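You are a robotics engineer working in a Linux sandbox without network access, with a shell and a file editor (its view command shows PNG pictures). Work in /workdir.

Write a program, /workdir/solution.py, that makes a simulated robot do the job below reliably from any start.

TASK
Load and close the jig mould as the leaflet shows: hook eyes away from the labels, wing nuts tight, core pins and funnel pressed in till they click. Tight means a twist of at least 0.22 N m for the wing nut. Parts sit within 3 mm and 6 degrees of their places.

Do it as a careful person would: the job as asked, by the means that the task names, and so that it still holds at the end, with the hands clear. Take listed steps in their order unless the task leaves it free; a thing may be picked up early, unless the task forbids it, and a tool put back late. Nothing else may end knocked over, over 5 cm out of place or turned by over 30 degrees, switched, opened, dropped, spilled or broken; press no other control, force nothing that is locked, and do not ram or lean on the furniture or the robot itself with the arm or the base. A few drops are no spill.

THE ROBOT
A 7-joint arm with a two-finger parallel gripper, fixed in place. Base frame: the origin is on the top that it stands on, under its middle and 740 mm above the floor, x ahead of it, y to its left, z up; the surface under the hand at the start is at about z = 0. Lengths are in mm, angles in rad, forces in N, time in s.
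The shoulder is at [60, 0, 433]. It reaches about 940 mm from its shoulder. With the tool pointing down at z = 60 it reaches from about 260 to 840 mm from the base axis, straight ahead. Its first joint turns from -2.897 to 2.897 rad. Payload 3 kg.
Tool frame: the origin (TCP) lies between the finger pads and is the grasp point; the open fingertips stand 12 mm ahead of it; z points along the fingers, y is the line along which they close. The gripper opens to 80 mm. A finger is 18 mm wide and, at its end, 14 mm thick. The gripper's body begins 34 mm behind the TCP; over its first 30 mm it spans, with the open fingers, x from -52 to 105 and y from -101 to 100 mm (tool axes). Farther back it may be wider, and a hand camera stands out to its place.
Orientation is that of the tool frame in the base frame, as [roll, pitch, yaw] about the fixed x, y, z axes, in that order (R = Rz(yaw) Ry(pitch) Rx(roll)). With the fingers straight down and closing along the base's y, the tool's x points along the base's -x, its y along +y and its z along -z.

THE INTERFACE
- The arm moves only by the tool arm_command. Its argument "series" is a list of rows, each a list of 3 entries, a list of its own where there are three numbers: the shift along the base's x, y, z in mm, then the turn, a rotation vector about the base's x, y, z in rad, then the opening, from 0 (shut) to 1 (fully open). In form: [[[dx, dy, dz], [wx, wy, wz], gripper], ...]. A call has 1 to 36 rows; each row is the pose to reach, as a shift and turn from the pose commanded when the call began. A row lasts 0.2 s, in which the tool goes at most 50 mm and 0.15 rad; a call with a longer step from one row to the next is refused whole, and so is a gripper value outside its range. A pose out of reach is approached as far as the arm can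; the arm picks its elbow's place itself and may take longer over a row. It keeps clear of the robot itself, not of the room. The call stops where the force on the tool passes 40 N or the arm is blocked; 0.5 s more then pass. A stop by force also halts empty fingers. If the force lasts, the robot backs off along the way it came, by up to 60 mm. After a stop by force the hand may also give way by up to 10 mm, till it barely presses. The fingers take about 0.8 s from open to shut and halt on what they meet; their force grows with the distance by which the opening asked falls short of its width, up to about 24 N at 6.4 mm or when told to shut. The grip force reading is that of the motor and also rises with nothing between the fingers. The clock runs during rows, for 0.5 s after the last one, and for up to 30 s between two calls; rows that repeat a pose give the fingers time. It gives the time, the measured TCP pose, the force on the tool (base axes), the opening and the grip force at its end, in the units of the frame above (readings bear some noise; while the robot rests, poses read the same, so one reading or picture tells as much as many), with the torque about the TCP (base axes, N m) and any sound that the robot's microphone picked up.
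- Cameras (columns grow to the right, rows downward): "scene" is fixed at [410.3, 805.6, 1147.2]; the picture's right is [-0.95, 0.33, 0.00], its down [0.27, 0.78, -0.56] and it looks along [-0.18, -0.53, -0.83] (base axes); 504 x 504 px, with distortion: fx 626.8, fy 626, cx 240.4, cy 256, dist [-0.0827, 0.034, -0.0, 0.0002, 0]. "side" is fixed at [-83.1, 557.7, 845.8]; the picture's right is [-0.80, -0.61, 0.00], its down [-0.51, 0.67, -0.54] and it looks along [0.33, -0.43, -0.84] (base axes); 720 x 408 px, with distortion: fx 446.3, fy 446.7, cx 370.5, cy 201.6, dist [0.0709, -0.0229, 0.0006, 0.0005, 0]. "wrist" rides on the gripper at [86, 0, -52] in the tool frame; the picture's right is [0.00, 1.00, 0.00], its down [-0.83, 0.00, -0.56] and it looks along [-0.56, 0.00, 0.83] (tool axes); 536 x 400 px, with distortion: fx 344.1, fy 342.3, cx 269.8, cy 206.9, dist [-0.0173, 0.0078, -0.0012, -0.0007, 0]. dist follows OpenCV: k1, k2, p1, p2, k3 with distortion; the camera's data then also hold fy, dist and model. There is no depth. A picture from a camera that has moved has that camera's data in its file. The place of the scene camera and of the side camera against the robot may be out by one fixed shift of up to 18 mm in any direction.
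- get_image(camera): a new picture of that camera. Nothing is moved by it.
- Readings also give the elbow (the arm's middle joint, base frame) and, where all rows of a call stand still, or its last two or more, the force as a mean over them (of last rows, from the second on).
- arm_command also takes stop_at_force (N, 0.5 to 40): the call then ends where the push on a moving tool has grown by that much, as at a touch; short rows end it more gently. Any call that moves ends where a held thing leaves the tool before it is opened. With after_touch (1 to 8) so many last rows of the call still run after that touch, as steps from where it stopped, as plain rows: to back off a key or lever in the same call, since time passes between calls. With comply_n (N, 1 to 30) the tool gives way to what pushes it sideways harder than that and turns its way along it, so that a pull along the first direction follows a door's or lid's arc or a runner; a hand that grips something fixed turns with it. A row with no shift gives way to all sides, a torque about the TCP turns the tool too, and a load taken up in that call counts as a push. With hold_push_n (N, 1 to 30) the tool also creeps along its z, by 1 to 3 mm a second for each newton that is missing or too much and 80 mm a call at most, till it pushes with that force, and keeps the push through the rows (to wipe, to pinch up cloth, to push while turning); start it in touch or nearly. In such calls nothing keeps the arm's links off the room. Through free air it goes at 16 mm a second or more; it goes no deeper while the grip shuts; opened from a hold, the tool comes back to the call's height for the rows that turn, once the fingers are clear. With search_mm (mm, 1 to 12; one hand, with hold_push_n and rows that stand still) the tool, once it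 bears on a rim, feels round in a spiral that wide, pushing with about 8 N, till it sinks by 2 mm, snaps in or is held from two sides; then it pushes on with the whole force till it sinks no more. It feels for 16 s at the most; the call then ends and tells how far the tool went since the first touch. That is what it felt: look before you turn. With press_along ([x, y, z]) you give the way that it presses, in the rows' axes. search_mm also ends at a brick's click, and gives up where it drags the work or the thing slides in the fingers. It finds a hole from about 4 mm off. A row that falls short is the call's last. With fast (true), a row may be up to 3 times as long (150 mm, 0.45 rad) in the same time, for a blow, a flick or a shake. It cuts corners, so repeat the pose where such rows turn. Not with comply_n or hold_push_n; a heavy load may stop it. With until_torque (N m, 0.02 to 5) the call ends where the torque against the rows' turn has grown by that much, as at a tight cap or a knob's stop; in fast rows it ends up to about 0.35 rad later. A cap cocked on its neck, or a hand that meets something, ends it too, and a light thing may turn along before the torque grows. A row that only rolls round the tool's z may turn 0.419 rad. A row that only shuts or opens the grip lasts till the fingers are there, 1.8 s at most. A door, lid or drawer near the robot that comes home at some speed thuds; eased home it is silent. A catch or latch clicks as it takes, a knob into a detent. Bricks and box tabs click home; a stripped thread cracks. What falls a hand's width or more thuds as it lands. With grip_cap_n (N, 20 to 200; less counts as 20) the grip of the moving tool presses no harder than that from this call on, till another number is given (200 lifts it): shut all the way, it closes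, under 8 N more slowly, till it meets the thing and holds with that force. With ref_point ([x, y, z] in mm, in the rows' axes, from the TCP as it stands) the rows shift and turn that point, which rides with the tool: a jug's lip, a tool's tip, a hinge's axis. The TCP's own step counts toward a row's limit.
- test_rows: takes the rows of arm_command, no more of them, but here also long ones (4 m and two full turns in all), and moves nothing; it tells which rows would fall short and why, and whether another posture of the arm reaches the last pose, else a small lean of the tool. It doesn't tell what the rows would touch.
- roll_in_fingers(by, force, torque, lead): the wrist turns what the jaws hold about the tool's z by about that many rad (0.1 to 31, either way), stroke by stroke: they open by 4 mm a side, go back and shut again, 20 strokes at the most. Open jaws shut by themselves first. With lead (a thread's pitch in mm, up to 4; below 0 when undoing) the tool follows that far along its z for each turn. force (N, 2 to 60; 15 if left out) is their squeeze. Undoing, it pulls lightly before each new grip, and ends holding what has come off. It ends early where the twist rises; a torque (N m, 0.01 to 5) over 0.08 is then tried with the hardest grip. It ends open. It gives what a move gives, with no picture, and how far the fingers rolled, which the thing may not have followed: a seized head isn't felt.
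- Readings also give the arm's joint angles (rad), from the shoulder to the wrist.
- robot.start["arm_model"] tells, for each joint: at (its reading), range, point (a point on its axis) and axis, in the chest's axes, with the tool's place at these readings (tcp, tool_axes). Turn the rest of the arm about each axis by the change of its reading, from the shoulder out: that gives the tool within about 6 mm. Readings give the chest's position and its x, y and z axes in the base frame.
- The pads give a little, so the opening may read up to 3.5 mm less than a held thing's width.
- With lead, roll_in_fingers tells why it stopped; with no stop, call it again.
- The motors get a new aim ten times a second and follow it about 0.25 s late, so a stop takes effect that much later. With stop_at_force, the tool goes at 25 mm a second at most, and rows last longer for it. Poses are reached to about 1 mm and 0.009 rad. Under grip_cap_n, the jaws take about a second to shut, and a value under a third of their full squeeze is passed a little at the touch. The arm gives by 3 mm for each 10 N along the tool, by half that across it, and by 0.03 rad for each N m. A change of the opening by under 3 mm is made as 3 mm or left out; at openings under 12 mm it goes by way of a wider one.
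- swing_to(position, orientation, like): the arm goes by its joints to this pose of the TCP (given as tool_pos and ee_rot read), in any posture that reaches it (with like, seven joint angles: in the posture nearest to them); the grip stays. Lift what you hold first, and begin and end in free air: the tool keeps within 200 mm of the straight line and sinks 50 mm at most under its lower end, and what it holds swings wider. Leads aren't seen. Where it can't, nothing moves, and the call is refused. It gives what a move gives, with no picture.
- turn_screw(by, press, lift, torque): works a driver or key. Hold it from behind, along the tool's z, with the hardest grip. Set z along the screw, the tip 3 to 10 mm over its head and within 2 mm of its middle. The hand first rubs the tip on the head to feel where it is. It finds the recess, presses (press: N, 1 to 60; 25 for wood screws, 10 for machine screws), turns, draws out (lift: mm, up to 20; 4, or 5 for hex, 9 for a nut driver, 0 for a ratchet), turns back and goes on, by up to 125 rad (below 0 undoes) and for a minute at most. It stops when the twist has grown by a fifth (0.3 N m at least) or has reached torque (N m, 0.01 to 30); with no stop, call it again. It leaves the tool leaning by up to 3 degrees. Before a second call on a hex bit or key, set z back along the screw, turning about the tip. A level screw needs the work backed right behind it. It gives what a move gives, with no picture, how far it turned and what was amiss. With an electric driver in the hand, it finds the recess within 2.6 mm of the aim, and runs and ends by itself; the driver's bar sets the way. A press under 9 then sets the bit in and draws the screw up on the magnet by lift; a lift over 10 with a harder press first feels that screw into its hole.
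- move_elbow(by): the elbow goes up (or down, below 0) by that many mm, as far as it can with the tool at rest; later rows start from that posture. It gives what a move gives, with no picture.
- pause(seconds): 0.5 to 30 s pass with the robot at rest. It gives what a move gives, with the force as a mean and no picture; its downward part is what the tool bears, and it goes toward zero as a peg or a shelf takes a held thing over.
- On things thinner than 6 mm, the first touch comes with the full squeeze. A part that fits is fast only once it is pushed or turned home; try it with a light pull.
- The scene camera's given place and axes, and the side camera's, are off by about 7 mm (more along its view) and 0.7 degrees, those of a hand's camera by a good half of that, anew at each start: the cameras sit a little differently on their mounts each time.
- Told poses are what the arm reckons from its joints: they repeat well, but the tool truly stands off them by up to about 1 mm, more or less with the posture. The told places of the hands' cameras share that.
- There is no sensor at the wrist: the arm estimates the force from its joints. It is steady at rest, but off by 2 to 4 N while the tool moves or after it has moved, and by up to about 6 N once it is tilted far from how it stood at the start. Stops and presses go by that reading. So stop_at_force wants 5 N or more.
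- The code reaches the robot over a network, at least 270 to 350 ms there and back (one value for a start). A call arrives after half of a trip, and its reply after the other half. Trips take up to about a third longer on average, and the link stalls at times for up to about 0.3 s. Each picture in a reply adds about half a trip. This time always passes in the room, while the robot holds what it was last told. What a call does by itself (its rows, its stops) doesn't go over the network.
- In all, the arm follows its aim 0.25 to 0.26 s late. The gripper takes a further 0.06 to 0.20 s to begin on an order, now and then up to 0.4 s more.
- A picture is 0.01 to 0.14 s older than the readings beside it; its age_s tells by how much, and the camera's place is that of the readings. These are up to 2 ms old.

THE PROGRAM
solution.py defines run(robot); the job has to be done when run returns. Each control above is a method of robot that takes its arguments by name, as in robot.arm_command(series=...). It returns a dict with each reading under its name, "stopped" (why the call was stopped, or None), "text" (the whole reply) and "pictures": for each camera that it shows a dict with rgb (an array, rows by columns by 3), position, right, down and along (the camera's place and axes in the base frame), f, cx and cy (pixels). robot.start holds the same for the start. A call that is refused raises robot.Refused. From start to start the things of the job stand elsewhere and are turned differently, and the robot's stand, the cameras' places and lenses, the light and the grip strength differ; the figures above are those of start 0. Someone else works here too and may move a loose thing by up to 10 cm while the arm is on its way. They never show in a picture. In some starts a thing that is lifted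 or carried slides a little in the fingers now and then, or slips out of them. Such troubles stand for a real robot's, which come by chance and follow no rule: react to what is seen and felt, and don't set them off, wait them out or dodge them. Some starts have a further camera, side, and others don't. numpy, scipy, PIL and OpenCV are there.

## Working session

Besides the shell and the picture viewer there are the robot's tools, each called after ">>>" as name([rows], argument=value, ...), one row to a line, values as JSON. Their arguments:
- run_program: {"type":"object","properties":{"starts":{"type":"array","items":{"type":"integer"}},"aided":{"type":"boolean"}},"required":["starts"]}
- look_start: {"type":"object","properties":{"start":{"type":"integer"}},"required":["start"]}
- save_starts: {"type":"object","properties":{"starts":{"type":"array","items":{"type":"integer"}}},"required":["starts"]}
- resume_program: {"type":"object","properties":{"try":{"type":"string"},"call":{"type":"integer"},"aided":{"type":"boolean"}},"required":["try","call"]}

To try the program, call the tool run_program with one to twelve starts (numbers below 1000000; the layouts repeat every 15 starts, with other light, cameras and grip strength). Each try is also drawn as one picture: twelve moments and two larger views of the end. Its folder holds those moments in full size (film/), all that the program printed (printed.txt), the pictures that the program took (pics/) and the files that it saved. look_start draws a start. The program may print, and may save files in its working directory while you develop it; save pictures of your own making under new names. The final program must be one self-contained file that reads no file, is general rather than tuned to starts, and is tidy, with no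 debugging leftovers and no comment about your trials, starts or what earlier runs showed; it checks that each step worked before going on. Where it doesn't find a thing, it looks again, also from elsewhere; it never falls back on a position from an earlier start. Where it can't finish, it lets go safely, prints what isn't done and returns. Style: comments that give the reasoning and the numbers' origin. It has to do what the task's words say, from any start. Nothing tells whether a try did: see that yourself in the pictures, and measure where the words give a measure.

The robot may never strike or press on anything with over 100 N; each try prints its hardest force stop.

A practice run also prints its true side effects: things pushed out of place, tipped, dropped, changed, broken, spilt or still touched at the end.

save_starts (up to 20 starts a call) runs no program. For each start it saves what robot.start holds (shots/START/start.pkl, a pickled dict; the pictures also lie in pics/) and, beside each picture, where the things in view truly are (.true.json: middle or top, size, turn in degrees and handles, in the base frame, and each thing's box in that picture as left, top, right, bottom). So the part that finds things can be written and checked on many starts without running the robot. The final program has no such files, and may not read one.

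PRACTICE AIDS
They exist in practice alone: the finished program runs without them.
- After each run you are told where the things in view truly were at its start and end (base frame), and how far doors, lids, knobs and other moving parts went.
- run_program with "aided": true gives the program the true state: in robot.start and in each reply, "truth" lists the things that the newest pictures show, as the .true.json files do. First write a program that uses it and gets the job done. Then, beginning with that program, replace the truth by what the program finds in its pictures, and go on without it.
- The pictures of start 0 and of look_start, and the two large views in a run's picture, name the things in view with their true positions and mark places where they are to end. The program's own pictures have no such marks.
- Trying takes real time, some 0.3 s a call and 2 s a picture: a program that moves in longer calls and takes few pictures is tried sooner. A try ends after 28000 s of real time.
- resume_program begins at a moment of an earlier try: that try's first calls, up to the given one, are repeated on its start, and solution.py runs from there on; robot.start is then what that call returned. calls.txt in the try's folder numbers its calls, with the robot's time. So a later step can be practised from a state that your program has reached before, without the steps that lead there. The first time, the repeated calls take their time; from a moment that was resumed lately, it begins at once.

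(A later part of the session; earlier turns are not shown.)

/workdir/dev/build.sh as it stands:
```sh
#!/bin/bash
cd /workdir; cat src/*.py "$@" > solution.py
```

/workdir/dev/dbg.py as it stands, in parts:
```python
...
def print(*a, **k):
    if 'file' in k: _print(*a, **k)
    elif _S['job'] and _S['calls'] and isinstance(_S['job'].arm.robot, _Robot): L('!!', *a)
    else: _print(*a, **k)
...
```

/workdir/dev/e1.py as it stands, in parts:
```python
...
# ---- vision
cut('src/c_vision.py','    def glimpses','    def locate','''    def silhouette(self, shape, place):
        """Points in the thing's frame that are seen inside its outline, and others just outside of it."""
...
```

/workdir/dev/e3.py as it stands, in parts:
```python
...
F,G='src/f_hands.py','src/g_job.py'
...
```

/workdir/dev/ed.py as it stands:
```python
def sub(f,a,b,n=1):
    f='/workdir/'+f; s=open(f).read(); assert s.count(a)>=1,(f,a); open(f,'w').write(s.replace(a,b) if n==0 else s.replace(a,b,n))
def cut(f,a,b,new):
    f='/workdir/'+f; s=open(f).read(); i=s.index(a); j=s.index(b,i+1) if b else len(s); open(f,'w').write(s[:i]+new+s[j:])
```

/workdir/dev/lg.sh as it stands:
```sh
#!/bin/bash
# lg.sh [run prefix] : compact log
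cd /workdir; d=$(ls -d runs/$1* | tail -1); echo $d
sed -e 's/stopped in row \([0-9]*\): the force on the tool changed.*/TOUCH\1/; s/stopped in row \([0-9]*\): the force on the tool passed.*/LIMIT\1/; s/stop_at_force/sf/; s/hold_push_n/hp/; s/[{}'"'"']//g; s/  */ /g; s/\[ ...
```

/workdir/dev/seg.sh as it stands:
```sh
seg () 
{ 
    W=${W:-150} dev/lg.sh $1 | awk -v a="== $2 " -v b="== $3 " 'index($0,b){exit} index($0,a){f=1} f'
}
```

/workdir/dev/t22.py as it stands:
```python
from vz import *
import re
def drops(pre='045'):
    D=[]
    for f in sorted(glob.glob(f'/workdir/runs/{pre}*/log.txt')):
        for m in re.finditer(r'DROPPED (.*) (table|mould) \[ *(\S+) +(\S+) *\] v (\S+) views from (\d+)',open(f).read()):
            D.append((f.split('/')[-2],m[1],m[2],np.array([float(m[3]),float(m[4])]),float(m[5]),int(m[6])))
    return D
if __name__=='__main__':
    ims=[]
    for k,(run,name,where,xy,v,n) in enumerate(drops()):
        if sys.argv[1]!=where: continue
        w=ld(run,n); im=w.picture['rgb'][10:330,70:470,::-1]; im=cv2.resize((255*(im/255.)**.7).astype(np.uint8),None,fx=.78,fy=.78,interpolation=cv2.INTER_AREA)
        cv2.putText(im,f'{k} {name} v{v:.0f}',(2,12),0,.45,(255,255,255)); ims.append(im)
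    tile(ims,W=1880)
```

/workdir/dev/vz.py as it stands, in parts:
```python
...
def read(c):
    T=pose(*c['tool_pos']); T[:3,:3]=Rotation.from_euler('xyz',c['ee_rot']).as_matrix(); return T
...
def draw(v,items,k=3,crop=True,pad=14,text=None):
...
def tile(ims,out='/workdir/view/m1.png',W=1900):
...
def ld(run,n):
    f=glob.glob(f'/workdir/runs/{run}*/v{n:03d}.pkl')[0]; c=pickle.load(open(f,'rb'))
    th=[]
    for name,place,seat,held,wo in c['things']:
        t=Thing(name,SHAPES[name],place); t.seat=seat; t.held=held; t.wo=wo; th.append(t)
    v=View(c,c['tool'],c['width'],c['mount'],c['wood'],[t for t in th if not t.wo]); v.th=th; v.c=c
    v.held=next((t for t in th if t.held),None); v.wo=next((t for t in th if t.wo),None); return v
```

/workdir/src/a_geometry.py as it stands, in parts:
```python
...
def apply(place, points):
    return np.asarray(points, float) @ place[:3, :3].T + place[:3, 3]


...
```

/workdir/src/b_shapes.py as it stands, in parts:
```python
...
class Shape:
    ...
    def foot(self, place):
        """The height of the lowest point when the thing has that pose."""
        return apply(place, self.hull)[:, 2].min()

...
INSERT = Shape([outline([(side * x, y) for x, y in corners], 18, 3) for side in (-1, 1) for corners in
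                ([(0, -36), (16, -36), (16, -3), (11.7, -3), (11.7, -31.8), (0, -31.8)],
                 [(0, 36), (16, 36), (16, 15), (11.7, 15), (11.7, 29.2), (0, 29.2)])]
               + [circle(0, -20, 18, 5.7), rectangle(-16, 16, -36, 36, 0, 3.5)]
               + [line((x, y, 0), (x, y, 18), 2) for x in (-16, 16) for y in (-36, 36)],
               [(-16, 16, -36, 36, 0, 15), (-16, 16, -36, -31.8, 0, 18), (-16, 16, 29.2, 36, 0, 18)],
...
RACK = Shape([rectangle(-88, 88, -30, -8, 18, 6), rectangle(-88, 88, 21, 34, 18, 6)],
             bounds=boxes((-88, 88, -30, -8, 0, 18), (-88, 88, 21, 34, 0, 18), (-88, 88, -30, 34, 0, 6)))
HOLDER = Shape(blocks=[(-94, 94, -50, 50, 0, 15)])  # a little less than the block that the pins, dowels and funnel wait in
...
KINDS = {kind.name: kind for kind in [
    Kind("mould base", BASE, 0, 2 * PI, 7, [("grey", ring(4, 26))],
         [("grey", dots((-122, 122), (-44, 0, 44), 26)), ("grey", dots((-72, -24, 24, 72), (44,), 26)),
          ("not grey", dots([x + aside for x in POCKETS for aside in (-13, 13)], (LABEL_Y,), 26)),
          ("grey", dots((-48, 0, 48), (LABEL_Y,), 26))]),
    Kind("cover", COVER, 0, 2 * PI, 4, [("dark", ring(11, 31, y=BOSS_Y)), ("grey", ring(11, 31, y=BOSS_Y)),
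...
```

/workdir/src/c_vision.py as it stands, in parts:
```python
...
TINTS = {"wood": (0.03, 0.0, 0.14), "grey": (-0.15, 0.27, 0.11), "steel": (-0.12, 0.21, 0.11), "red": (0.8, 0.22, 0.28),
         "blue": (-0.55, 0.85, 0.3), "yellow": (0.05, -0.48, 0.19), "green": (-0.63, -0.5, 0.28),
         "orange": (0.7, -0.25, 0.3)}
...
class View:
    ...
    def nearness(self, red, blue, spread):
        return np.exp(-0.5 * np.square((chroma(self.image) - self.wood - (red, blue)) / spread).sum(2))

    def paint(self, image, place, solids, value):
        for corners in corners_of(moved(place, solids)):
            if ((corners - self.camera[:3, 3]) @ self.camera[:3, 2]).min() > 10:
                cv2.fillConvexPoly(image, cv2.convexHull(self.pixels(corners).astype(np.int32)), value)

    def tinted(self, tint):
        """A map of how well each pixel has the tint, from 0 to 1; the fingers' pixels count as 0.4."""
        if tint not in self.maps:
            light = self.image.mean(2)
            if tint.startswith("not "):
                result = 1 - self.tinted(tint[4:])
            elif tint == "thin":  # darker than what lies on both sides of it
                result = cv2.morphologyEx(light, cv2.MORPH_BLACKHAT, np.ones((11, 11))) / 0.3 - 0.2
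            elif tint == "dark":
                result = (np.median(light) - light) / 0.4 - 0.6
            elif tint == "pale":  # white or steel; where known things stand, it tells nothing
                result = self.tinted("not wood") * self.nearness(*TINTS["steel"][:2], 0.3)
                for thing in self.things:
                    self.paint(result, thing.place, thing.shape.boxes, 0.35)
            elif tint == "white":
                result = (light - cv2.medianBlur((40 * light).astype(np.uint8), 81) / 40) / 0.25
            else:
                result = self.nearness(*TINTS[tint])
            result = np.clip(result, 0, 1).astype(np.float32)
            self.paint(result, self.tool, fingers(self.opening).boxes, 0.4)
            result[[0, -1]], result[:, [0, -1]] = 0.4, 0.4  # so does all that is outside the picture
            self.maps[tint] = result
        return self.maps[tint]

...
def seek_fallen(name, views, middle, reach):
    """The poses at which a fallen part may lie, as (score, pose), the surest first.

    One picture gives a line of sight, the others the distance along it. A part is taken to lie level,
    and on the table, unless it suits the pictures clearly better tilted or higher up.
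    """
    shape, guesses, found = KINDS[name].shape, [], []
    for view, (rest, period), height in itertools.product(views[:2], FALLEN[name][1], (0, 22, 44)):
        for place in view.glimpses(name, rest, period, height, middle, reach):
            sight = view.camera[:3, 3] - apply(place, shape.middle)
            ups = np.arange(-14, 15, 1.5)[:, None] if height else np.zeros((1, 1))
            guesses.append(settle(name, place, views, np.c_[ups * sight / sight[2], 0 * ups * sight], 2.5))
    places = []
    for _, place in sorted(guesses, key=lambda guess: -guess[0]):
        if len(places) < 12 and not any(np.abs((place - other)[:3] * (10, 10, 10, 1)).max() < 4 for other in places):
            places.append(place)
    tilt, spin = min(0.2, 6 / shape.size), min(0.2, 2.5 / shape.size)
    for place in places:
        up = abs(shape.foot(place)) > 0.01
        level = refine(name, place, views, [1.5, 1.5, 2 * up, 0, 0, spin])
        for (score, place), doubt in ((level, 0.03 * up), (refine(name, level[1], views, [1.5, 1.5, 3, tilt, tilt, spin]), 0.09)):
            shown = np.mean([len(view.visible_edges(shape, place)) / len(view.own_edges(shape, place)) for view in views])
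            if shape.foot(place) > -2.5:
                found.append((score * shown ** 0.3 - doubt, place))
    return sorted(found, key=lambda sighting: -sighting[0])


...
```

```bash
cd /workdir && W=190 dev/lg.sh 047_start106 | grep -B4 -A3 "left the tool" | cut -c1-190 | head -70; for r in 046_start99 044_start63 043_start32; do W=190 dev/lg.sh $r | grep -B2 -A2 "left the tool" | cut -c1-170; done
```

```text
[591] v88 mould 0.79 [244.04 65.84 0.16] -89.75
[594] cmd sf: 7 z 70.5 F [-1.4, 0.3, 0.3] T 0.24 w 55.9 
[595] cmd sf: 6 z 63.9 F [-1.1, 0.6, -0.5] T 0.18 w 55.9 
[596] closed cover w 31.7 of 31.7
[597] cmd z 64.0 F [-1.5, 0.2, -1.2] T 0.03 w 0.0 stopped in row 18: the held thing left the tool; the command left the tool; the commanded p
[600] v89 mould 0.19 [309.04 65.83 0.16] -89.75
[600] v89 mould 0.73 [287.82 56.13 -0.21] -86.7
[603] swing [0.656, 0.6, -0.572, 2.356, -2.255, -0.408, -1.836]
--
[716] v107 nut gap 7.42 -54 err [0.5 0.7 0.1] -0.3
[721] stroke 5.0 borne 0.04 w 15.3
[726] stroke 5.0 borne 0.05 w 38.2
[731] stroke 4.8 borne 0.05 w 14.6
[735] cmd until_torque: 0.45 z 70.4 F [-0.4, -0.1, 0.3] T -0.14 w 14.6 stopped in row 3: the held thing left the tool; the commande left the tool; the commanded p
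[736] stroke 0.7 borne -0.02 w 14.6
[737] v108 mould 0.54 [309.13 65.17 0.06] -87.85
[737] v108 nut gap 4.52 25 err [-0.1 -0.7 0.3] -179.2
--
[794] v115 nut gap 7.67 -55 err [0.3 0.3 -0.2] -0.7
[799] stroke 5.0 borne 0.06 w 15.3
[804] stroke 5.0 borne 0.13 w 38.0
[809] stroke 5.0 borne -0.03 w 14.6
[813] cmd until_torque: 0.45 z 69.6 F [1.4, -0.6, -0.5] T 0.03 w 14.8 stopped in row 4: the held thing left the tool; the commande left the tool; the commanded p
[814] stroke 1.0 borne -0.01 w 14.8
[815] v116 mould 0.53 [308.89 66. -0.29] -87.59
[815] v116 nut gap 5.04 -7 err [-0.4 0.3 0.4] -179.4
[820] stroke 5.0 borne -0.02 w 38.2
[825] stroke 5.0 borne 0.04 w 15.1
[830] stroke 5.0 borne 0.06 w 14.3
[834] cmd until_torque: 0.45 z 68.5 F [-3.3, 1.1, -0.6] T 0.2 w 14.6 stopped in row 2: the held thing left the tool; the commande left the tool; the commanded p
[835] stroke 0.5 borne 0.04 w 14.6
[836] v117 mould 0.61 [308.7 64.82 -0.37] -87.85
[836] v117 nut gap 2.01 58 err [-1.1 0.2 0.3] 0.9
--
[957] v127 mould 0.67 [309.82 65.07 -0.16] -87.82
[960] cmd sf: 7 z 71.0 F [-1.6, 1.2, -0.4] T 0.29 w 55.6 
[961] cmd sf: 6 z 63.3 F [-1.2, 0.1, 0.0] T 0.28 w 55.6 
[962] closed cover w 31.7 of 31.7
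[963] cmd z 63.1 F [-0.8, 0.8, 0.8] T 0.08 w 0.0 stopped in row 15: the held thing left the tool; the command left the tool; the commanded p
[966] v128 mould 0.09 [244.61 63.14 -0.16] -87.82
[966] v128 mould 0.7 [281.33 71.31 0.65] -93.78
[971] v129 mould 0.7 [281.47 70.92 0.03] -93.75
[974] cmd sf: 7 z 71.0 F [-1.0, 0.1, -0.4] T 0.25 w 55.4 
[975] cmd sf: 6 z 63.3 F [-1.5, 0.4, -0.1] T 0.24 w 55.4 
[976] closed cover w 31.7 of 31.7
[977] cmd z 63.1 F [-1.7, 0.4, -1.0] T 0.04 w 0.0 stopped in row 11: the held thing left the tool; the command left the tool; the commanded p
[980] v130 mould 0.08 [243.92 62.3 0.03] -93.75
[980] v130 mould 0.71 [270.46 72.59 0.43] -92.85
[980] == 27 core pin 1 t 1540.1 cpu 111 wall 2322 
[658] cmd sf: 7 z 14.6 F [-1.4, 3.0, -0.3] T -0.06 w 33.9 
[659] picked wing nut [0. 0. 14.5 180. 0. 180.] w 15.0 q [0.23 0.89 0.38 2.13 -1.07 0.34 -0.13]
[663] cmd z 115.7 F [0.2, 1.2, -0.3] T -0.04 w 0.0 stopped in row 7: the held thing left the tool; the commande heard: thud left the tool; the commanded p
[663] !! DROP wing nut at [348.7, 199.3, 115.9] t 1105.7 heard: thud
stops so far: 1, the hardest at 40 N
stopped in 
[663] !! Trying again: the arm stopped in row 7: the held thing left the tool.
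[667] swing [-0.506, 0.424, 0.705, 2.838, -1.67, 0.269, 0.325]
[673] v134 mould 0.85 [244.14 -34.95 -0.35] -89.75
--
[1259] put back
[1262] v246 held 0.82 [1.9 -0. -0.1 -0. -1.1 0.] 
[1264] cmd z 114.6 F [0.9, 2.0, -1.6] T 0.13 w 0.0 stopped in row 9: the held thing left the tool; the commande heard: thud left the tool; the commanded p
[1264] !! DROP core pin at [335.4, -23.1, 115.0] t 2085.8 heard: thud
stops so far: 2, the hardest at 41 N
stopped in 
[1264] !! FAILED Trouble(the arm stopped in row 9: the held thing left the tool) 
[1264] == 24 core pin 2 t 2085.8 cpu 304 wall 1879 
[1269] v247 measure core pin True 
[423] cmd sf: 7 z 25.1 F [0.9, -0.8, 1.3] T 0.06 w 56.3 
[424] picked cover [0. -10. 25. -180. 0. -90.] w 31.9 q [-0.48 0.71 -0.02 2.45 -0.67 -0.02 0.94]
[428] cmd z 116.1 F [0.9, -0.7, 2.2] T -0.06 w 0.0 stopped in row 4: the held thing left the tool; the commande heard: thud left the tool; the commanded p
[428] !! DROP cover at [401.6, -105.0, 117.0] t 687.9 heard: thud
stops so far: 1, the hardest at 40 N
stopped in 
[428] !! Trying again: the arm did not get there: stopped in row 4: the held thing left the tool; the commanded pose is now the measured one.
[435] v69 mould 0.86 [289.08 -56.5 0.68] -135.08
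[477] survey 13 views; mount [0.4 0.8 3.6 -0.3 -0.2 0.2] strangers 20 cpu 85
--
[1774] cmd sf: 7 z 35.1 F [0.7, -0.5, 2.5] T 0.29 w 45.8 
[1775] picked funnel [0. 0. 17. 180. 0. 112.5] w 29.4 q [-1.2 0.69 0. 2.42 -0.13 0.03 0.11]
[1777] cmd z 54.4 F [1.4, -0.7, 1.1] T -0.01 w 0.0 stopped in row 1: the held thing left the tool; the commande left the tool; the commanded p
[1777] !! DROP funnel at [233.6, -410.5, 54.3] t 2729.6 
[1777] !! Trying again: the arm did not get there: stopped in row 1: the held thing left the tool; the commanded pose is now the measured one.
[1785] v293 mould 0.86 [289.73 -57.51 0.21] -133.38
[1828] survey 13 views; mount [0.4 0.8 3.6 -0.3 -0.2 0.2] strangers 20 cpu 187
[115] cmd sf: 7 z 23.3 F [1.4, 0.9, 1.6] T 0.16 w 48.2 
[116] picked yellow insert [0. -14. 23.5 180. 0. 90.] w 31.7 q [-0.03 0.78 0.19 2.28 -0.95 0.16 -1.16]
[120] cmd z 114.9 F [0.9, 1.2, -1.8] T 0.01 w 0.0 stopped in row 17: the held thing left the tool; the command left the tool; the commanded p
[120] !! Trying again: the arm did not get there: stopped in row 17: the held thing left the tool; the commanded pose is now the measured one.
[128] v25 mould 0.85 [291.11 -55.34 0.21] -135.17
[171] survey 13 views; mount [-1.3 -3. -1.2 0.3 0.2 -0.2] strangers 27 cpu 67
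```

```bash
cd /workdir && cat dev/t24.py; grep -h DROPPED runs/045*/log.txt | cut -c1-100 | head -70; ls runs | grep 045
```

```text
from t22 import *
from multiprocessing import Pool
D=drops(sys.argv[1]); TN={'dowel':'dowel pin','wing nut':'wing nut','core pin':'core pin','hook':'heavy jig hook','washer':'thick washer'}
def one(k):
    run,name,where,xy,v,n=D[k]; V=[ld(run,n+j) for j in range(3)]; t=time.time()
    F=seek_fallen(name,V,xy,80); sh=KINDS[name].shape; c=lambda p,s=sh:apply(p,s.middle)
    F=[f for f in F if all(np.linalg.norm(c(f[1])-c(o.place,o.shape))>9 for o in V[0].th if o.shape.size<40)]
    if not F: return f'{k} {name} none',[]
    s,p=F[0]; nxt=next((a for a,b in F if np.linalg.norm(c(b)-c(p))>8 or b[:3,2]@p[:3,2]<.7 and sh is not DOWEL),0)
    T=[np.linalg.norm(t['centre']-c(p)) for w in V for t in w.c['truth'] or [] if t['name']==TN.get(name,'cavity insert' if 'insert' in name else '')]
    return f'{k} {name[-4:]} {s:.2f}/{nxt:.2f} f{sh.foot(p):.0f} t{np.degrees(np.arccos(np.clip(p[2,2],-1,1))):.0f} e{min(T,default=-1):.1f} {time.time()-t:.0f}s',[cv2.resize((lambda im:np.pad(im,((0,max(im.shape[:2])-im.shape[0]),(0,max(im.shape[:2])-im.shape[1]),(0,0))))(draw(V[1],[(sh,p)],k=3,pad=10)),(117,117),interpolation=cv2.INTER_AREA)]
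K=[int(a) for a in sys.argv[2:]] or range(len(D))
R=Pool(2).map(one,K,1); print(' | '.join(r[0] for r in R))
tile([cv2.putText(im,str(k),(2,12),0,.45,(0,255,255)) for k,r in zip(K,R) for im in r[1]],W=1880)
[51] DROPPED hook table [254. -74.] v 0.0 views from 13
[79] DROPPED hook mould [260.  68.] v 150.0 views from 18
[112] DROPPED dowel table [287. 256.] v 150.0 views from 23
[138] DROPPED dowel mould [239. 145.] v 0.0 views from 28
[164] DROPPED core pin table [259. 268.] v 0.0 views from 33
[190] DROPPED core pin mould [237.  74.] v 150.0 views from 38
[229] DROPPED wing nut table [ 341. -118.] v 0.0 views from 44
[262] DROPPED wing nut mould [266. -16.] v 50.0 views from 49
[291] DROPPED core pin table [ 292. -252.] v 50.0 views from 54
[315] DROPPED core pin table [ 294. -233.] v 0.0 views from 59
[344] DROPPED hook table [264. 283.] v 0.0 views from 64
[371] DROPPED washer mould [272. 121.] v 0.0 views from 69
[400] DROPPED red insert mould [241. 144.] v 0.0 views from 74
[432] DROPPED blue insert mould [267. -14.] v 0.0 views from 79
[73] DROPPED hook table [414. 112.] v 0.0 views from 21
[98] DROPPED hook mould [ 278. -103.] v 0.0 views from 26
[123] DROPPED dowel table [442.  72.] v 150.0 views from 31
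[150] DROPPED dowel mould [289. -51.] v 150.00000000000003 views from 36
[181] DROPPED core pin table [425.  89.] v 50.0 views from 41
[212] DROPPED core pin mould [306. -40.] v 50.0 views from 46
[242] DROPPED funnel table [403. 127.] v 50.0 views from 51
[271] DROPPED wing nut table [382. 108.] v 50.0 views from 56
[297] DROPPED wing nut mould [286. -96.] v 150.0 views from 61
[326] DROPPED core pin table [424.  76.] v 150.0 views from 66
[355] DROPPED core pin table [390. 105.] v 50.0 views from 71
[381] DROPPED hook table [397. 116.] v 50.0 views from 76
[407] DROPPED hook mould [280. -75.] v 150.0 views from 81
[437] DROPPED washer mould [279. -85.] v 50.0 views from 86
[473] DROPPED red insert mould [330. -29.] v 50.0 views from 91
[503] DROPPED blue insert mould [ 265. -112.] v 50.0 views from 96
[72] DROPPED hook table [ 377. -106.] v 50.0 views from 21
[97] DROPPED hook mould [270.  67.] v 50.0 views from 26
[128] DROPPED dowel table [ 371. -104.] v 150.0 views from 31
[153] DROPPED dowel mould [263. 156.] v 150.0 views from 36
[185] DROPPED core pin table [ 367. -210.] v 150.00000000000003 views from 41
[217] DROPPED core pin mould [264.  40.] v 0.0 views from 46
[245] DROPPED funnel table [ 337. -256.] v 0.0 views from 50
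[272] DROPPED wing nut table [ 370. -124.] v 50.0 views from 55
[298] DROPPED wing nut mould [241.  26.] v 50.0 views from 60
[319] DROPPED core pin table [ 385. -233.] v 150.0 views from 63
[345] DROPPED core pin table [ 342. -176.] v 50.0 views from 68
[369] DROPPED hook table [ 369. -155.] v 150.0 views from 73
[394] DROPPED washer mould [249.  -9.] v 149.99999999999997 views from 78
[413] DROPPED red insert mould [264. 150.] v 0.0 views from 81
[440] DROPPED blue insert mould [267.  55.] v 0.0 views from 86
045_start75
045_start77
045_start85
```

```bash
cd /workdir && python - <<'P'
import sys; sys.path.insert(0,'dev')
from ed import *
sub('src/c_vision.py','''            elif tint == "pale":  # white or steel; where known things stand, it tells nothing
                result = self.tinted("not wood") * self.nearness(*TINTS["steel"][:2], 0.3)
                for thing in self.things:
                    self.paint(result, thing.place, thing.shape.boxes, 0.35)''','''            elif tint == "pale":  # white or steel; over known things that are not wooden it tells nothing
                result = self.tinted("not wood") * self.nearness(*TINTS["steel"][:2], 0.3)
                for thing in self.things:
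                    if thing.shape not in (HOLDER, RACK):
                        self.paint(result, thing.place, thing.shape.boxes, 0.35)''')
sub('src/c_vision.py','(0, 22, 44)','(0, 20, 44)')
P
dev/build.sh dev/dbg.py; cd dev; cat > t33.py <<'P'
"""seek_fallen on the views of real searches: t33.py RUN n (first view - 1) name x y"""
from vz import *
import re
from multiprocessing import Pool
TN={'dowel':'dowel pin','wing nut':'wing nut','core pin':'core pin','hook':'heavy jig hook','washer':'thick washer','cover':'mould cover'}
C=[]
for d in sorted(glob.glob(f'/workdir/runs/{sys.argv[1]}*')):
    for m in re.finditer(r' v(\d+) seek (.*?) \[(.*?)\]',open(d+'/log.txt').read()):
        if len(sys.argv)<3 or m.group(2) in sys.argv[2:]: C.append((os.path.basename(d),int(m.group(1)),m.group(2),np.array(m.group(3).split(),float)))
def one(c):
    run,n,name,mid=c; V=[ld(run,n+j) for j in (1,2,3)]; t=time.time(); sh=KINDS[name].shape; cen=lambda p:apply(p,sh.middle)
    F=seek_fallen(name,V,mid,85); G=[]
    for s,p in F:
        if all(np.linalg.norm(cen(p)-cen(q))>6 or abs(p[:3,2]@q[:3,2])<.8 for _,q in G): G.append((s,p))
    T=[t['centre'] for w in V for t in w.c['truth'] or [] if t['name']==TN.get(name,'cavity insert' if 'insert' in name else name)]
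    e=lambda p:min([np.linalg.norm(t-cen(p)) for t in T],default=-1)
    return f'{run} {n} {name} {time.time()-t:.0f}s '+' | '.join(f'{s:.2f} d{np.hypot(*(cen(p)-mid)[:2]):.0f} f{sh.foot(p):.0f} t{np.degrees(np.arccos(np.clip(p[2,2],-1,1))):.0f} e{e(p):.1f}' for s,p in G[:3]),[draw(V[0],[(sh,p) for s,p in G[:3]],k=1,crop=False,text=f'{run} {n}')]
R=Pool(2).map(one,C,1)
for r in R: print(r[0])
tile([im for r in R for im in r[1]],W=1650)
P
OMP_NUM_THREADS=1 python t33.py 047 dowel
```

```text
047_start107 66 dowel 3s 0.44 d48 f10 t0 e1.7 | 0.35 d91 f1 t120 e88.0 | 0.34 d84 f0 t0 e78.7
047_start107 85 dowel 3s 0.33 d106 f25 t90 e203.6 | 0.30 d2 f14 t90 e120.5 | 0.24 d79 f4 t90 e125.2
047_start107 108 dowel 4s 0.28 d84 f25 t90 e286.7 | 0.28 d46 f34 t90 e240.4 | 0.28 d96 f26 t90 e312.2
047_start109 100 dowel 3s 0.49 d1 f8 t0 e1.1 | 0.41 d48 f8 t0 e0.6 | 0.30 d82 f0 t90 e85.0
047_start109 107 dowel 3s 0.36 d1 f8 t0 e0.8 | 0.23 d58 f26 t90 e57.3 | 0.21 d67 f8 t79 e66.7
047_start111 78 dowel 3s 0.40 d105 f0 t90 e67.9 | 0.38 d1 f9 t0 e1.3 | 0.30 d113 f-2 t109 e77.0
047_start112 118 dowel 3s 0.47 d50 f9 t8 e2.5 | 0.38 d1 f9 t2 e1.4 | 0.23 d54 f0 t0 e10.8
```

View /workdir/view/m1.png

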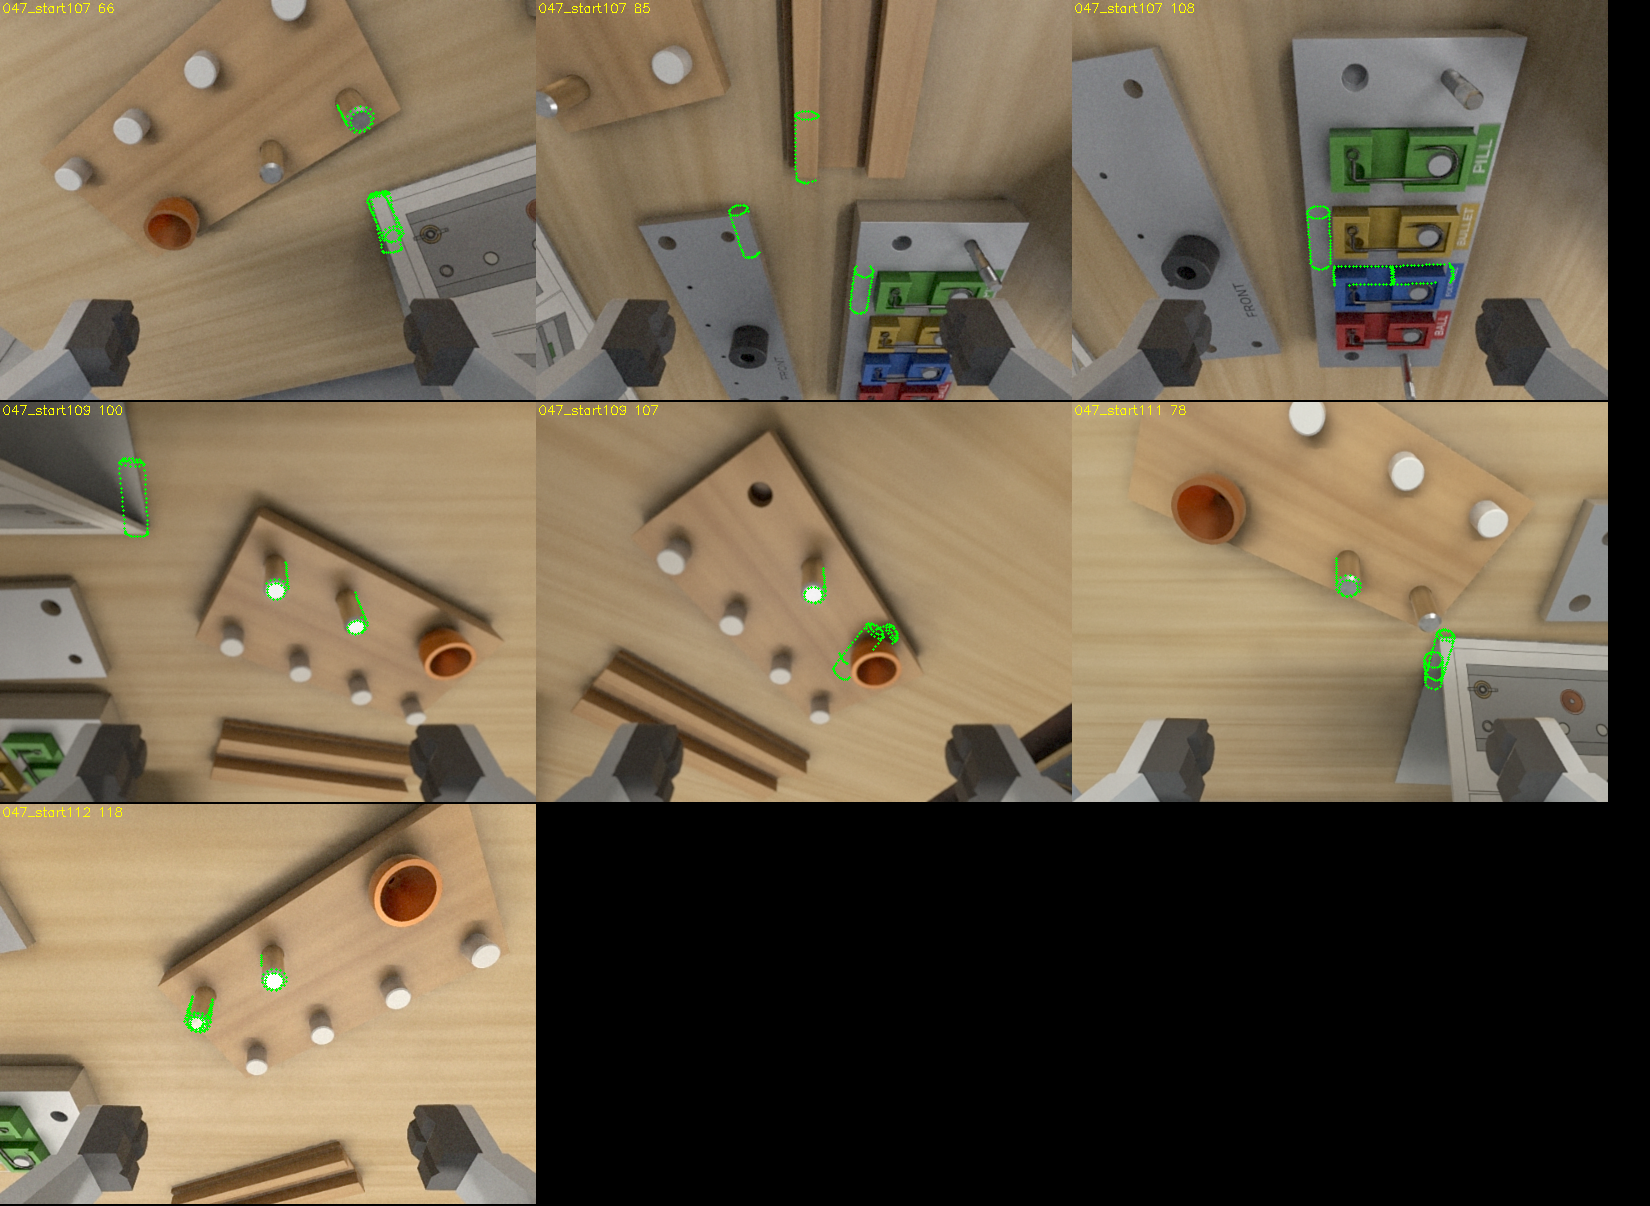

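```bash
cd /workdir/dev && sed -i 's/ e{min(T,default=-1):.1f} / e{min(T,default=-1):.1f} d{np.hypot(*(c(p)[:2]-xy[:2])):.0f} /' t24.py && OMP_NUM_THREADS=1 python t24.py 045 | tr '|' '\n' | paste - - - | column -t -s$'\t'
```

```text
bash: column: command not found
```

View /workdir/view/m1.png

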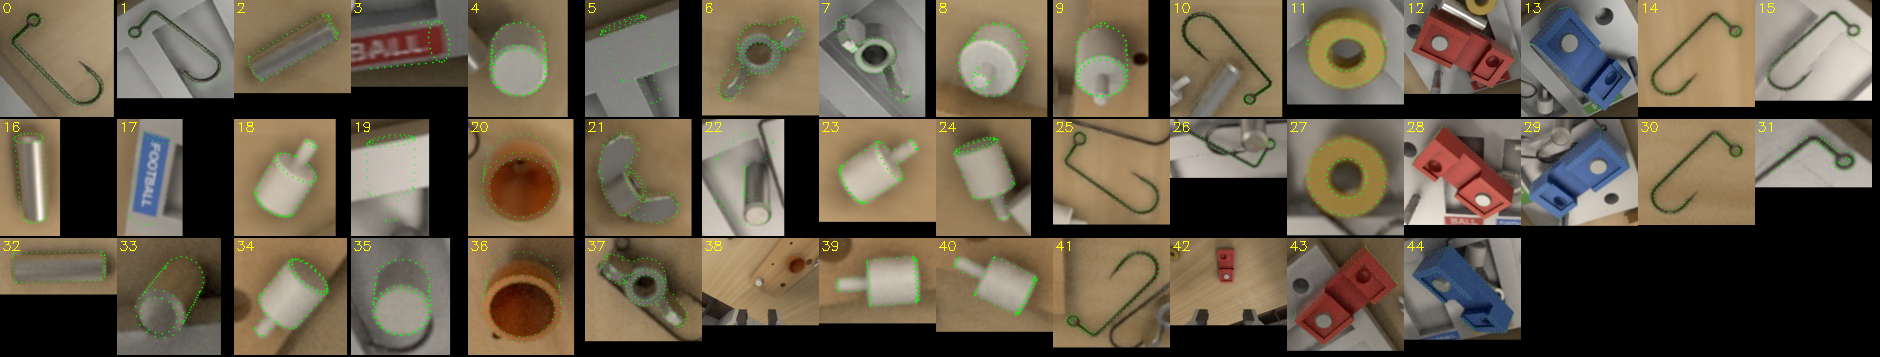

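```bash
cd /workdir/dev && OMP_NUM_THREADS=1 python t24.py 045 | tr '|' '\n' | paste - - - | expand -t 50
```

```text
0 hook 1.17/0.76 f0 t0 e2.7 d10 15s                1 hook 0.94/0.54 f26 t180 e4.1 d19 12s            2 owel 0.58/0.43 f0 t90 e1.9 d10 3s 
 3 owel 0.38/0.36 f12 t116 e41.9 d39 4s            4  pin 0.96/0.80 f0 t0 e-1.0 d2 4s                5  pin 0.24/0.24 f29 t90 e-1.0 d57 6s 
 6  nut 0.62/0.25 f0 t0 e1.3 d1 5s                 7  nut 0.30/0.15 f19 t0 e1.1 d10 7s               8  pin 0.95/0.68 f0 t180 e-1.0 d53 3s 
 9  pin 0.74/0.72 f9 t0 e-1.0 d40 3s               10 hook 1.23/0.80 f0 t0 e2.7 d11 19s              11 sher 0.98/0.97 f25 t0 e1.7 d2 3s 
 12 sert 0.97/0.89 f27 t0 e1.7 d4 13s              13 sert 0.91/0.72 f25 t31 e1.6 d13 13s            14 hook 1.23/0.86 f0 t0 e0.9 d11 20s 
 15 hook 1.12/0.72 f26 t0 e2.5 d10 12s             16 owel 0.71/0.52 f0 t90 e1.6 d17 3s              17 owel 0.37/0.37 f20 t90 e82.6 d44 4s 
 18  pin 0.89/0.69 f0 t90 e-1.0 d14 4s             19  pin 0.43/0.40 f21 t90 e-1.0 d65 5s            20 nnel 0.93/0.84 f0 t0 e-1.0 d9 4s 
 21  nut 0.68/0.47 f-2 t82 e1.3 d52 6s             22  nut 0.21/0.20 f55 t90 e87.5 d14 8s            23  pin 0.88/0.81 f0 t90 e-1.0 d4 4s 
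 24  pin 0.81/0.81 f0 t90 e-1.0 d58 4s             25 hook 1.22/1.06 f0 t0 e2.6 d25 20s              26 hook 0.85/0.58 f17 t159 e2.2 d23 12s 
 27 sher 0.93/0.88 f19 t19 e1.1 d28 3s             28 sert 0.97/0.90 f24 t15 e1.2 d21 11s            29 sert 0.97/0.83 f27 t0 e1.2 d21 12s 
 30 hook 1.20/0.84 f0 t0 e3.3 d10 20s              31 hook 0.88/0.68 f18 t11 e1.7 d21 13s            32 owel 0.65/0.47 f0 t90 e1.9 d45 3s 
 33 owel 0.49/0.38 f0 t0 e1.9 d53 4s               34  pin 0.79/0.71 f18 t90 e-1.0 d13 4s            35  pin 0.29/0.17 f19 t0 e-1.0 d1 5s 
 36 nnel 0.87/0.75 f18 t0 e-1.0 d1 3s              37  nut 0.69/0.43 f0 t0 e1.1 d17 5s               38  nut 0.05/0.05 f58 t90 e68.8 d48 6s 
 39  pin 0.79/0.76 f18 t90 e-1.0 d16 3s            40  pin 0.77/0.74 f19 t90 e-1.0 d55 4s            41 hook 1.12/0.96 f0 t0 e0.9 d17 21s 
 42 sher 0.23/0.20 f27 t0 e10.1 d6 3s              43 sert 0.99/0.92 f25 t0 e1.1 d26 13s             44 sert 0.90/0.64 f25 t34 e1.5 d17 13s
```

View /workdir/view/m1.png

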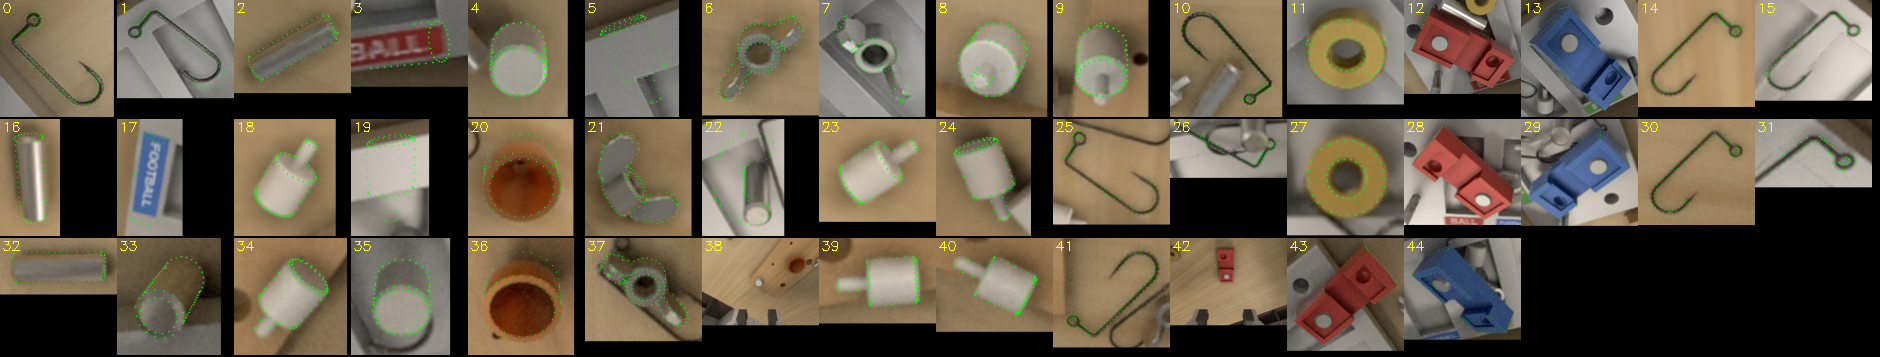

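```bash
cd /workdir/dev && cat > t34.py <<'P'
from vz import *
ims=[]
for n,mid in ((36,(490,55,18)),(46,(490,55,18))):
    V=[ld('047_start112',n+j) for j in (1,2,3)]
    F=seek_fallen('blue insert',V,np.array(mid,float),85)
    for s,p in F[:8]: print(n,round(s,2),p[:3,2],p[:3,1],apply(p,INSERT.middle))
    ims+=[draw(v,[(INSERT,F[0][1])],k=2) for v in V]
tile(ims)
P
python t34.py
```

```text
36 0.83 [0.91 0.41 0.  ] [-0.41  0.91  0.  ] [498.37  59.52  16.  ]
36 0.81 [0.92 0.4  0.  ] [ 0.4  -0.92  0.  ] [498.31  59.39  16.  ]
36 0.8 [0.91 0.41 0.  ] [-0.41  0.91  0.  ] [498.3   59.51  16.15]
36 0.8 [0.91 0.4  0.  ] [-0.4   0.91  0.  ] [498.25  59.57  15.98]
36 0.79 [0.92 0.4  0.  ] [ 0.4  -0.92  0.  ] [498.44  59.42  15.8 ]
36 0.76 [0.92 0.4  0.03] [-0.4   0.92 -0.  ] [498.72  59.74  15.33]
36 0.76 [0.91 0.41 0.01] [-0.41  0.91  0.  ] [498.34  59.62  15.5 ]
36 0.74 [0.92 0.4  0.03] [ 0.4  -0.92 -0.02] [498.46  59.51  16.15]
46 0.82 [0.91 0.41 0.  ] [ 0.41 -0.91  0.  ] [498.95  60.02  16.  ]
46 0.8 [0.91 0.42 0.  ] [ 0.42 -0.91  0.  ] [498.8   59.85  16.58]
46 0.79 [0.91 0.41 0.  ] [ 0.41 -0.91  0.  ] [498.95  60.01  16.21]
46 0.78 [0.91 0.42 0.  ] [-0.42  0.91  0.  ] [498.93  59.98  16.  ]
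46 0.76 [0.91 0.42 0.03] [ 0.42 -0.91 -0.01] [499.14  60.15  16.19]
46 0.75 [0.91 0.42 0.  ] [-0.42  0.91  0.  ] [498.97  60.09  15.53]
46 0.75 [0.91 0.42 0.  ] [-0.42  0.91  0.  ] [498.92  60.14  15.51]
46 0.75 [0.91 0.42 0.01] [ 0.42 -0.91 -0.  ] [499.01  60.05  16.02]
```

View /workdir/view/m1.png

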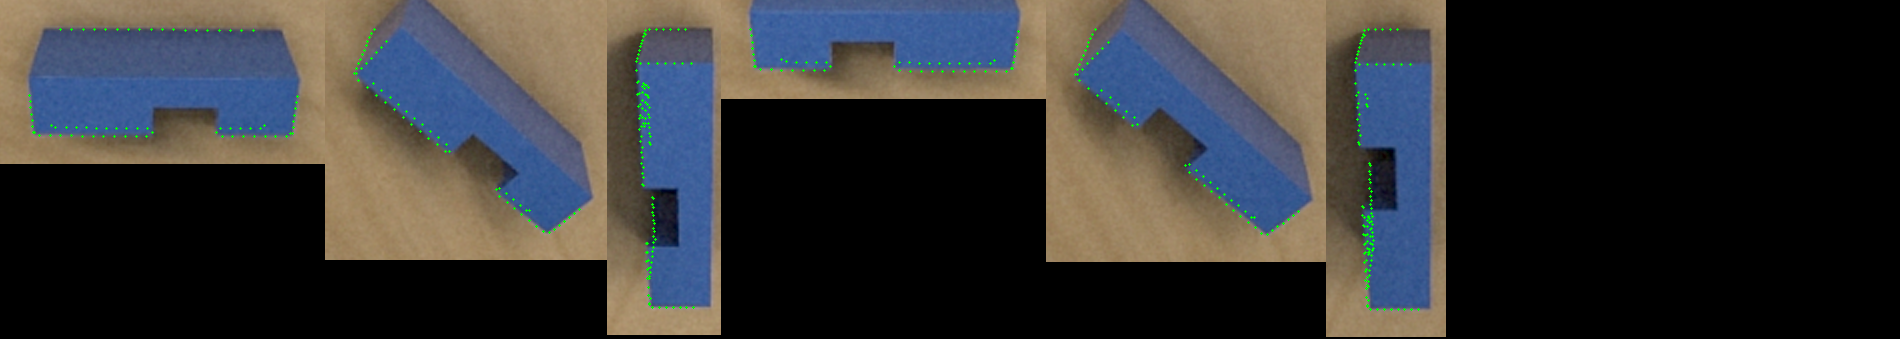

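```bash
cd /workdir && . dev/seg.sh; W=150 seg 047_start114 1 2 | head -30; W=150 seg 047_start112 8 9 | head -12;  tail -8 runs/047_start107/calls.txt; ls runs/047_start107 | grep -v pkl | tr '\n' ' '; grep -h "survey\|^\[[0-9]*\]     " runs/046_start9[17]/log.txt | grep -v "cmd\|swing" | cut -c1-520 | head -8
```

```text
[60] == 1 insert 1 t 106.0 cpu 47 wall 183 
[66] v19 measure red insert True err [0.6 -0. -0.] -0.1
[68] v20 measure red insert True err [0.2 -0.1 -0.] -0.1
[69] cmd sf: 7 z 31.7 F [1.1, 0.1, 0.6] T -0.11 w 48.1 
[70] cmd sf: 6 z 24.0 F [-1.2, -0.2, -1.5] T -0.09 w 48.1 
[71] closed red insert w 31.3 of 31.5
[73] picked red insert [0. 25. 23.5 180. 22.9 90.] w 31.3 q [0.95 0.63 -0.1 2.38 -2.52 -0.55 0.08]
[74] swing [0.794, 0.634, 0.086, 2.351, -2.717, -0.51, 0.29]
[74] !! Trying again: no way to the seat of the red insert.
[75] put back
[77] v21 held 0.89 [-0.8 -0. -0.1 -0.3 0.4 -0.4] err [0.9 0.6 -0.3] -0.5
[77] set down [135.2 248.9 -0. 0. 0. -80.1]
[78] swing [0.803, 0.588, 0.077, 2.37, -2.719, -0.538, 0.298]
[83] cmd sf: 6 z 23.4 F [-0.3, -0.5, 3.7] T -0.11 w 31.3 
[86] v22 measure red insert True err [1.1 0. -0.] 0.0
[88] swing [0.778, 0.648, 0.072, 2.313, -2.737, -0.541, 0.291]
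[91] swing [1.204, 0.422, -0.208, 2.569, -2.642, -0.18, 0.353]
[92] swing [1.246, 0.41, -0.328, 2.634, -2.307, -0.175, -0.051]
[93] swing [1.236, 0.361, -0.396, 2.782, -1.733, -0.14, -0.712]
[94] swing [0.757, 0.318, 0.038, 2.826, -1.63, 0.012, -0.887]
[99] v23 measure red insert True err [1.5 0.1 -0.] 0.1
[101] v24 measure red insert True err [0.6 -0.1 -0.] 0.1
[103] cmd sf: 7 z 31.4 F [0.6, -1.1, -1.7] T -0.27 w 48.3 
[104] cmd sf: 6 z 23.6 F [0.4, 0.9, 0.8] T 0.05 w 48.3 
[105] closed red insert w 31.3 of 31.5
[107] picked red insert [0. 32. 23.5 180. 22.9 90.] w 31.3 q [-0.17 0.54 0.87 2.85 -0.64 0.35 -1.97]
[110] swing [-0.15, 0.443, 0.548, 2.688, -1.25, 0.234, -1.634]
[111] swing [-0.578, 0.656, 0.922, 2.663, -1.489, 0.508, -1.529]
[115] v25 held 0.92 [-1.1 -0. -0.2 0.1 0.1 0.3] err [0.6 0.7 -0.2] -0.2
[115] v25 mould 0.82 [245.63 -34.77 -0.04] -89.91
[580] == 8 hook 4 t 938.6 cpu 168 wall 885 
[586] v98 measure hook True err [-0.8 0.5 0.4] 0.2
[588] v99 measure hook True err [-1.3 0.2 0.4] -0.1
[590] cmd sf: 7 z 37.1 F [-0.1, -1.5, 0.1] T 0.22 w 16.5 
[591] cmd sf: 6 z 31.0 F [0.1, -0.8, -0.8] T 0.01 w 16.5 TOUCH9
[592] !! Trying again: the fingers touched something on their way to the hook.
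[602] v100 mould 0.89 [244.02 -334.21 -0.07] -90.06
[646] survey 13 views; mount [-2.7 3.2 -1.4 -0.1 0.2 0.1] strangers 22 cpu 187
[646] mould base 244,-334,-90; leaflet 510,-284,-94; rack 127,-608,-64; cover 414,-332,-80; funnel 437,-669,-0; core pin 377,-679,0; core pin 325,-598
[651] v114 measure hook True err [-0.3 1.3 0.4] -0.3
[653] v115 measure hook True err [-0.4 1.3 0.4] -0.2
[655] cmd sf: 7 z 35.8 F [-0.6, -1.5, 1.3] T 0.14 w 15.9 
641 985.2 s swing_to
642 985.7 s test_rows
643 987.4 s arm_command
644 987.8 s get_image
645 994.3 s arm_command
646 995.4 s arm_command
647 996.6 s arm_command
648 997.6 s arm_command
calls.txt film film.png log.txt pics printed.txt solution.py state_00.pk state_01.pk state_02.pk state_03.pk state_04.pk state_05.pk state_06.pk state_07.pk state_08.pk state_09.pk state_10.pk [58] survey 18 views; mount [-0.9  1.5 -0.9  0.   0.4  0. ] strangers 7 cpu 53
[58]     mould base 244,64,-90; leaflet 461,12,-88; cover 387,68,-86; red insert 104,227,-86; blue insert 375,260,-106; yellow insert 328,361,-88; green insert 233,241,-93; funnel 361,-272,-0; core pin 305,-199,-0; core pin 306,-248,-0; core pin 306,-295,0; core pin 305,-152,-0; wing nut 430,370,43; wing nut 344,434,142; washer 135,312,0; washer 216,313,-0; hook 101,-178,-60; hook 173,-303,-60; hook 125,-220,-60; hook 149,-262,-59; dowel 361,-151,-0; dowel 361,-199,0; rack 139,-245,-60
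[243] survey 13 views; mount [-0.9  1.5 -0.9  0.   0.4  0. ] strangers 7 cpu 100
[243]     mould base 244,65,-90; leaflet 461,12,-88; rack 134,-236,-60; cover 387,68,-86; green insert 233,241,-93; funnel 362,-271,-0; core pin 306,-248,-0; core pin 305,-199,-0; core pin 305,-152,0; core pin 306,-295,-0; wing nut 344,434,142; wing nut 430,371,43; washer 217,313,-0; washer 136,312,-0; hook 101,-178,-60; hook 126,-220,-60; hook 150,-262,-60; hook 174,-303,-59; dowel 361,-199,0
[292] survey 13 views; mount [-0.9  1.5 -0.9  0.   0.4  0. ] strangers 7 cpu 123
[292]     mould base 244,65,-90; leaflet 461,12,-88; rack 140,-246,-60; cover 387,68,-86; green insert 233,241,-93; funnel 361,-271,-0; core pin 305,-199,-0; core pin 306,-247,-0; core pin 305,-152,0; core pin 306,-295,0; wing nut 344,434,140; wing nut 430,371,43; washer 135,312,-0; washer 216,312,-0; hook 174,-303,-59; hook 101,-178,-59; hook 125,-220,-60; hook 149,-261,-60; dowel 361,-200,0
[542] survey 13 views; mount [-0.9  1.5 -0.9  0.   0.4  0. ] strangers 7 cpu 174
[542]     mould base 244,66,-90; leaflet 461,12,-88; rack 138,-242,-61; cover 387,68,-86; funnel 361,-272,-0; core pin 305,-248,-0; core pin 305,-200,-0; core pin 306,-296,0; core pin 305,-152,-0; wing nut 345,433,141; washer 136,312,-0; washer 217,312,0; hook 101,-173,-61; wing nut 431,371,43; dowel 360,-151,-0
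```

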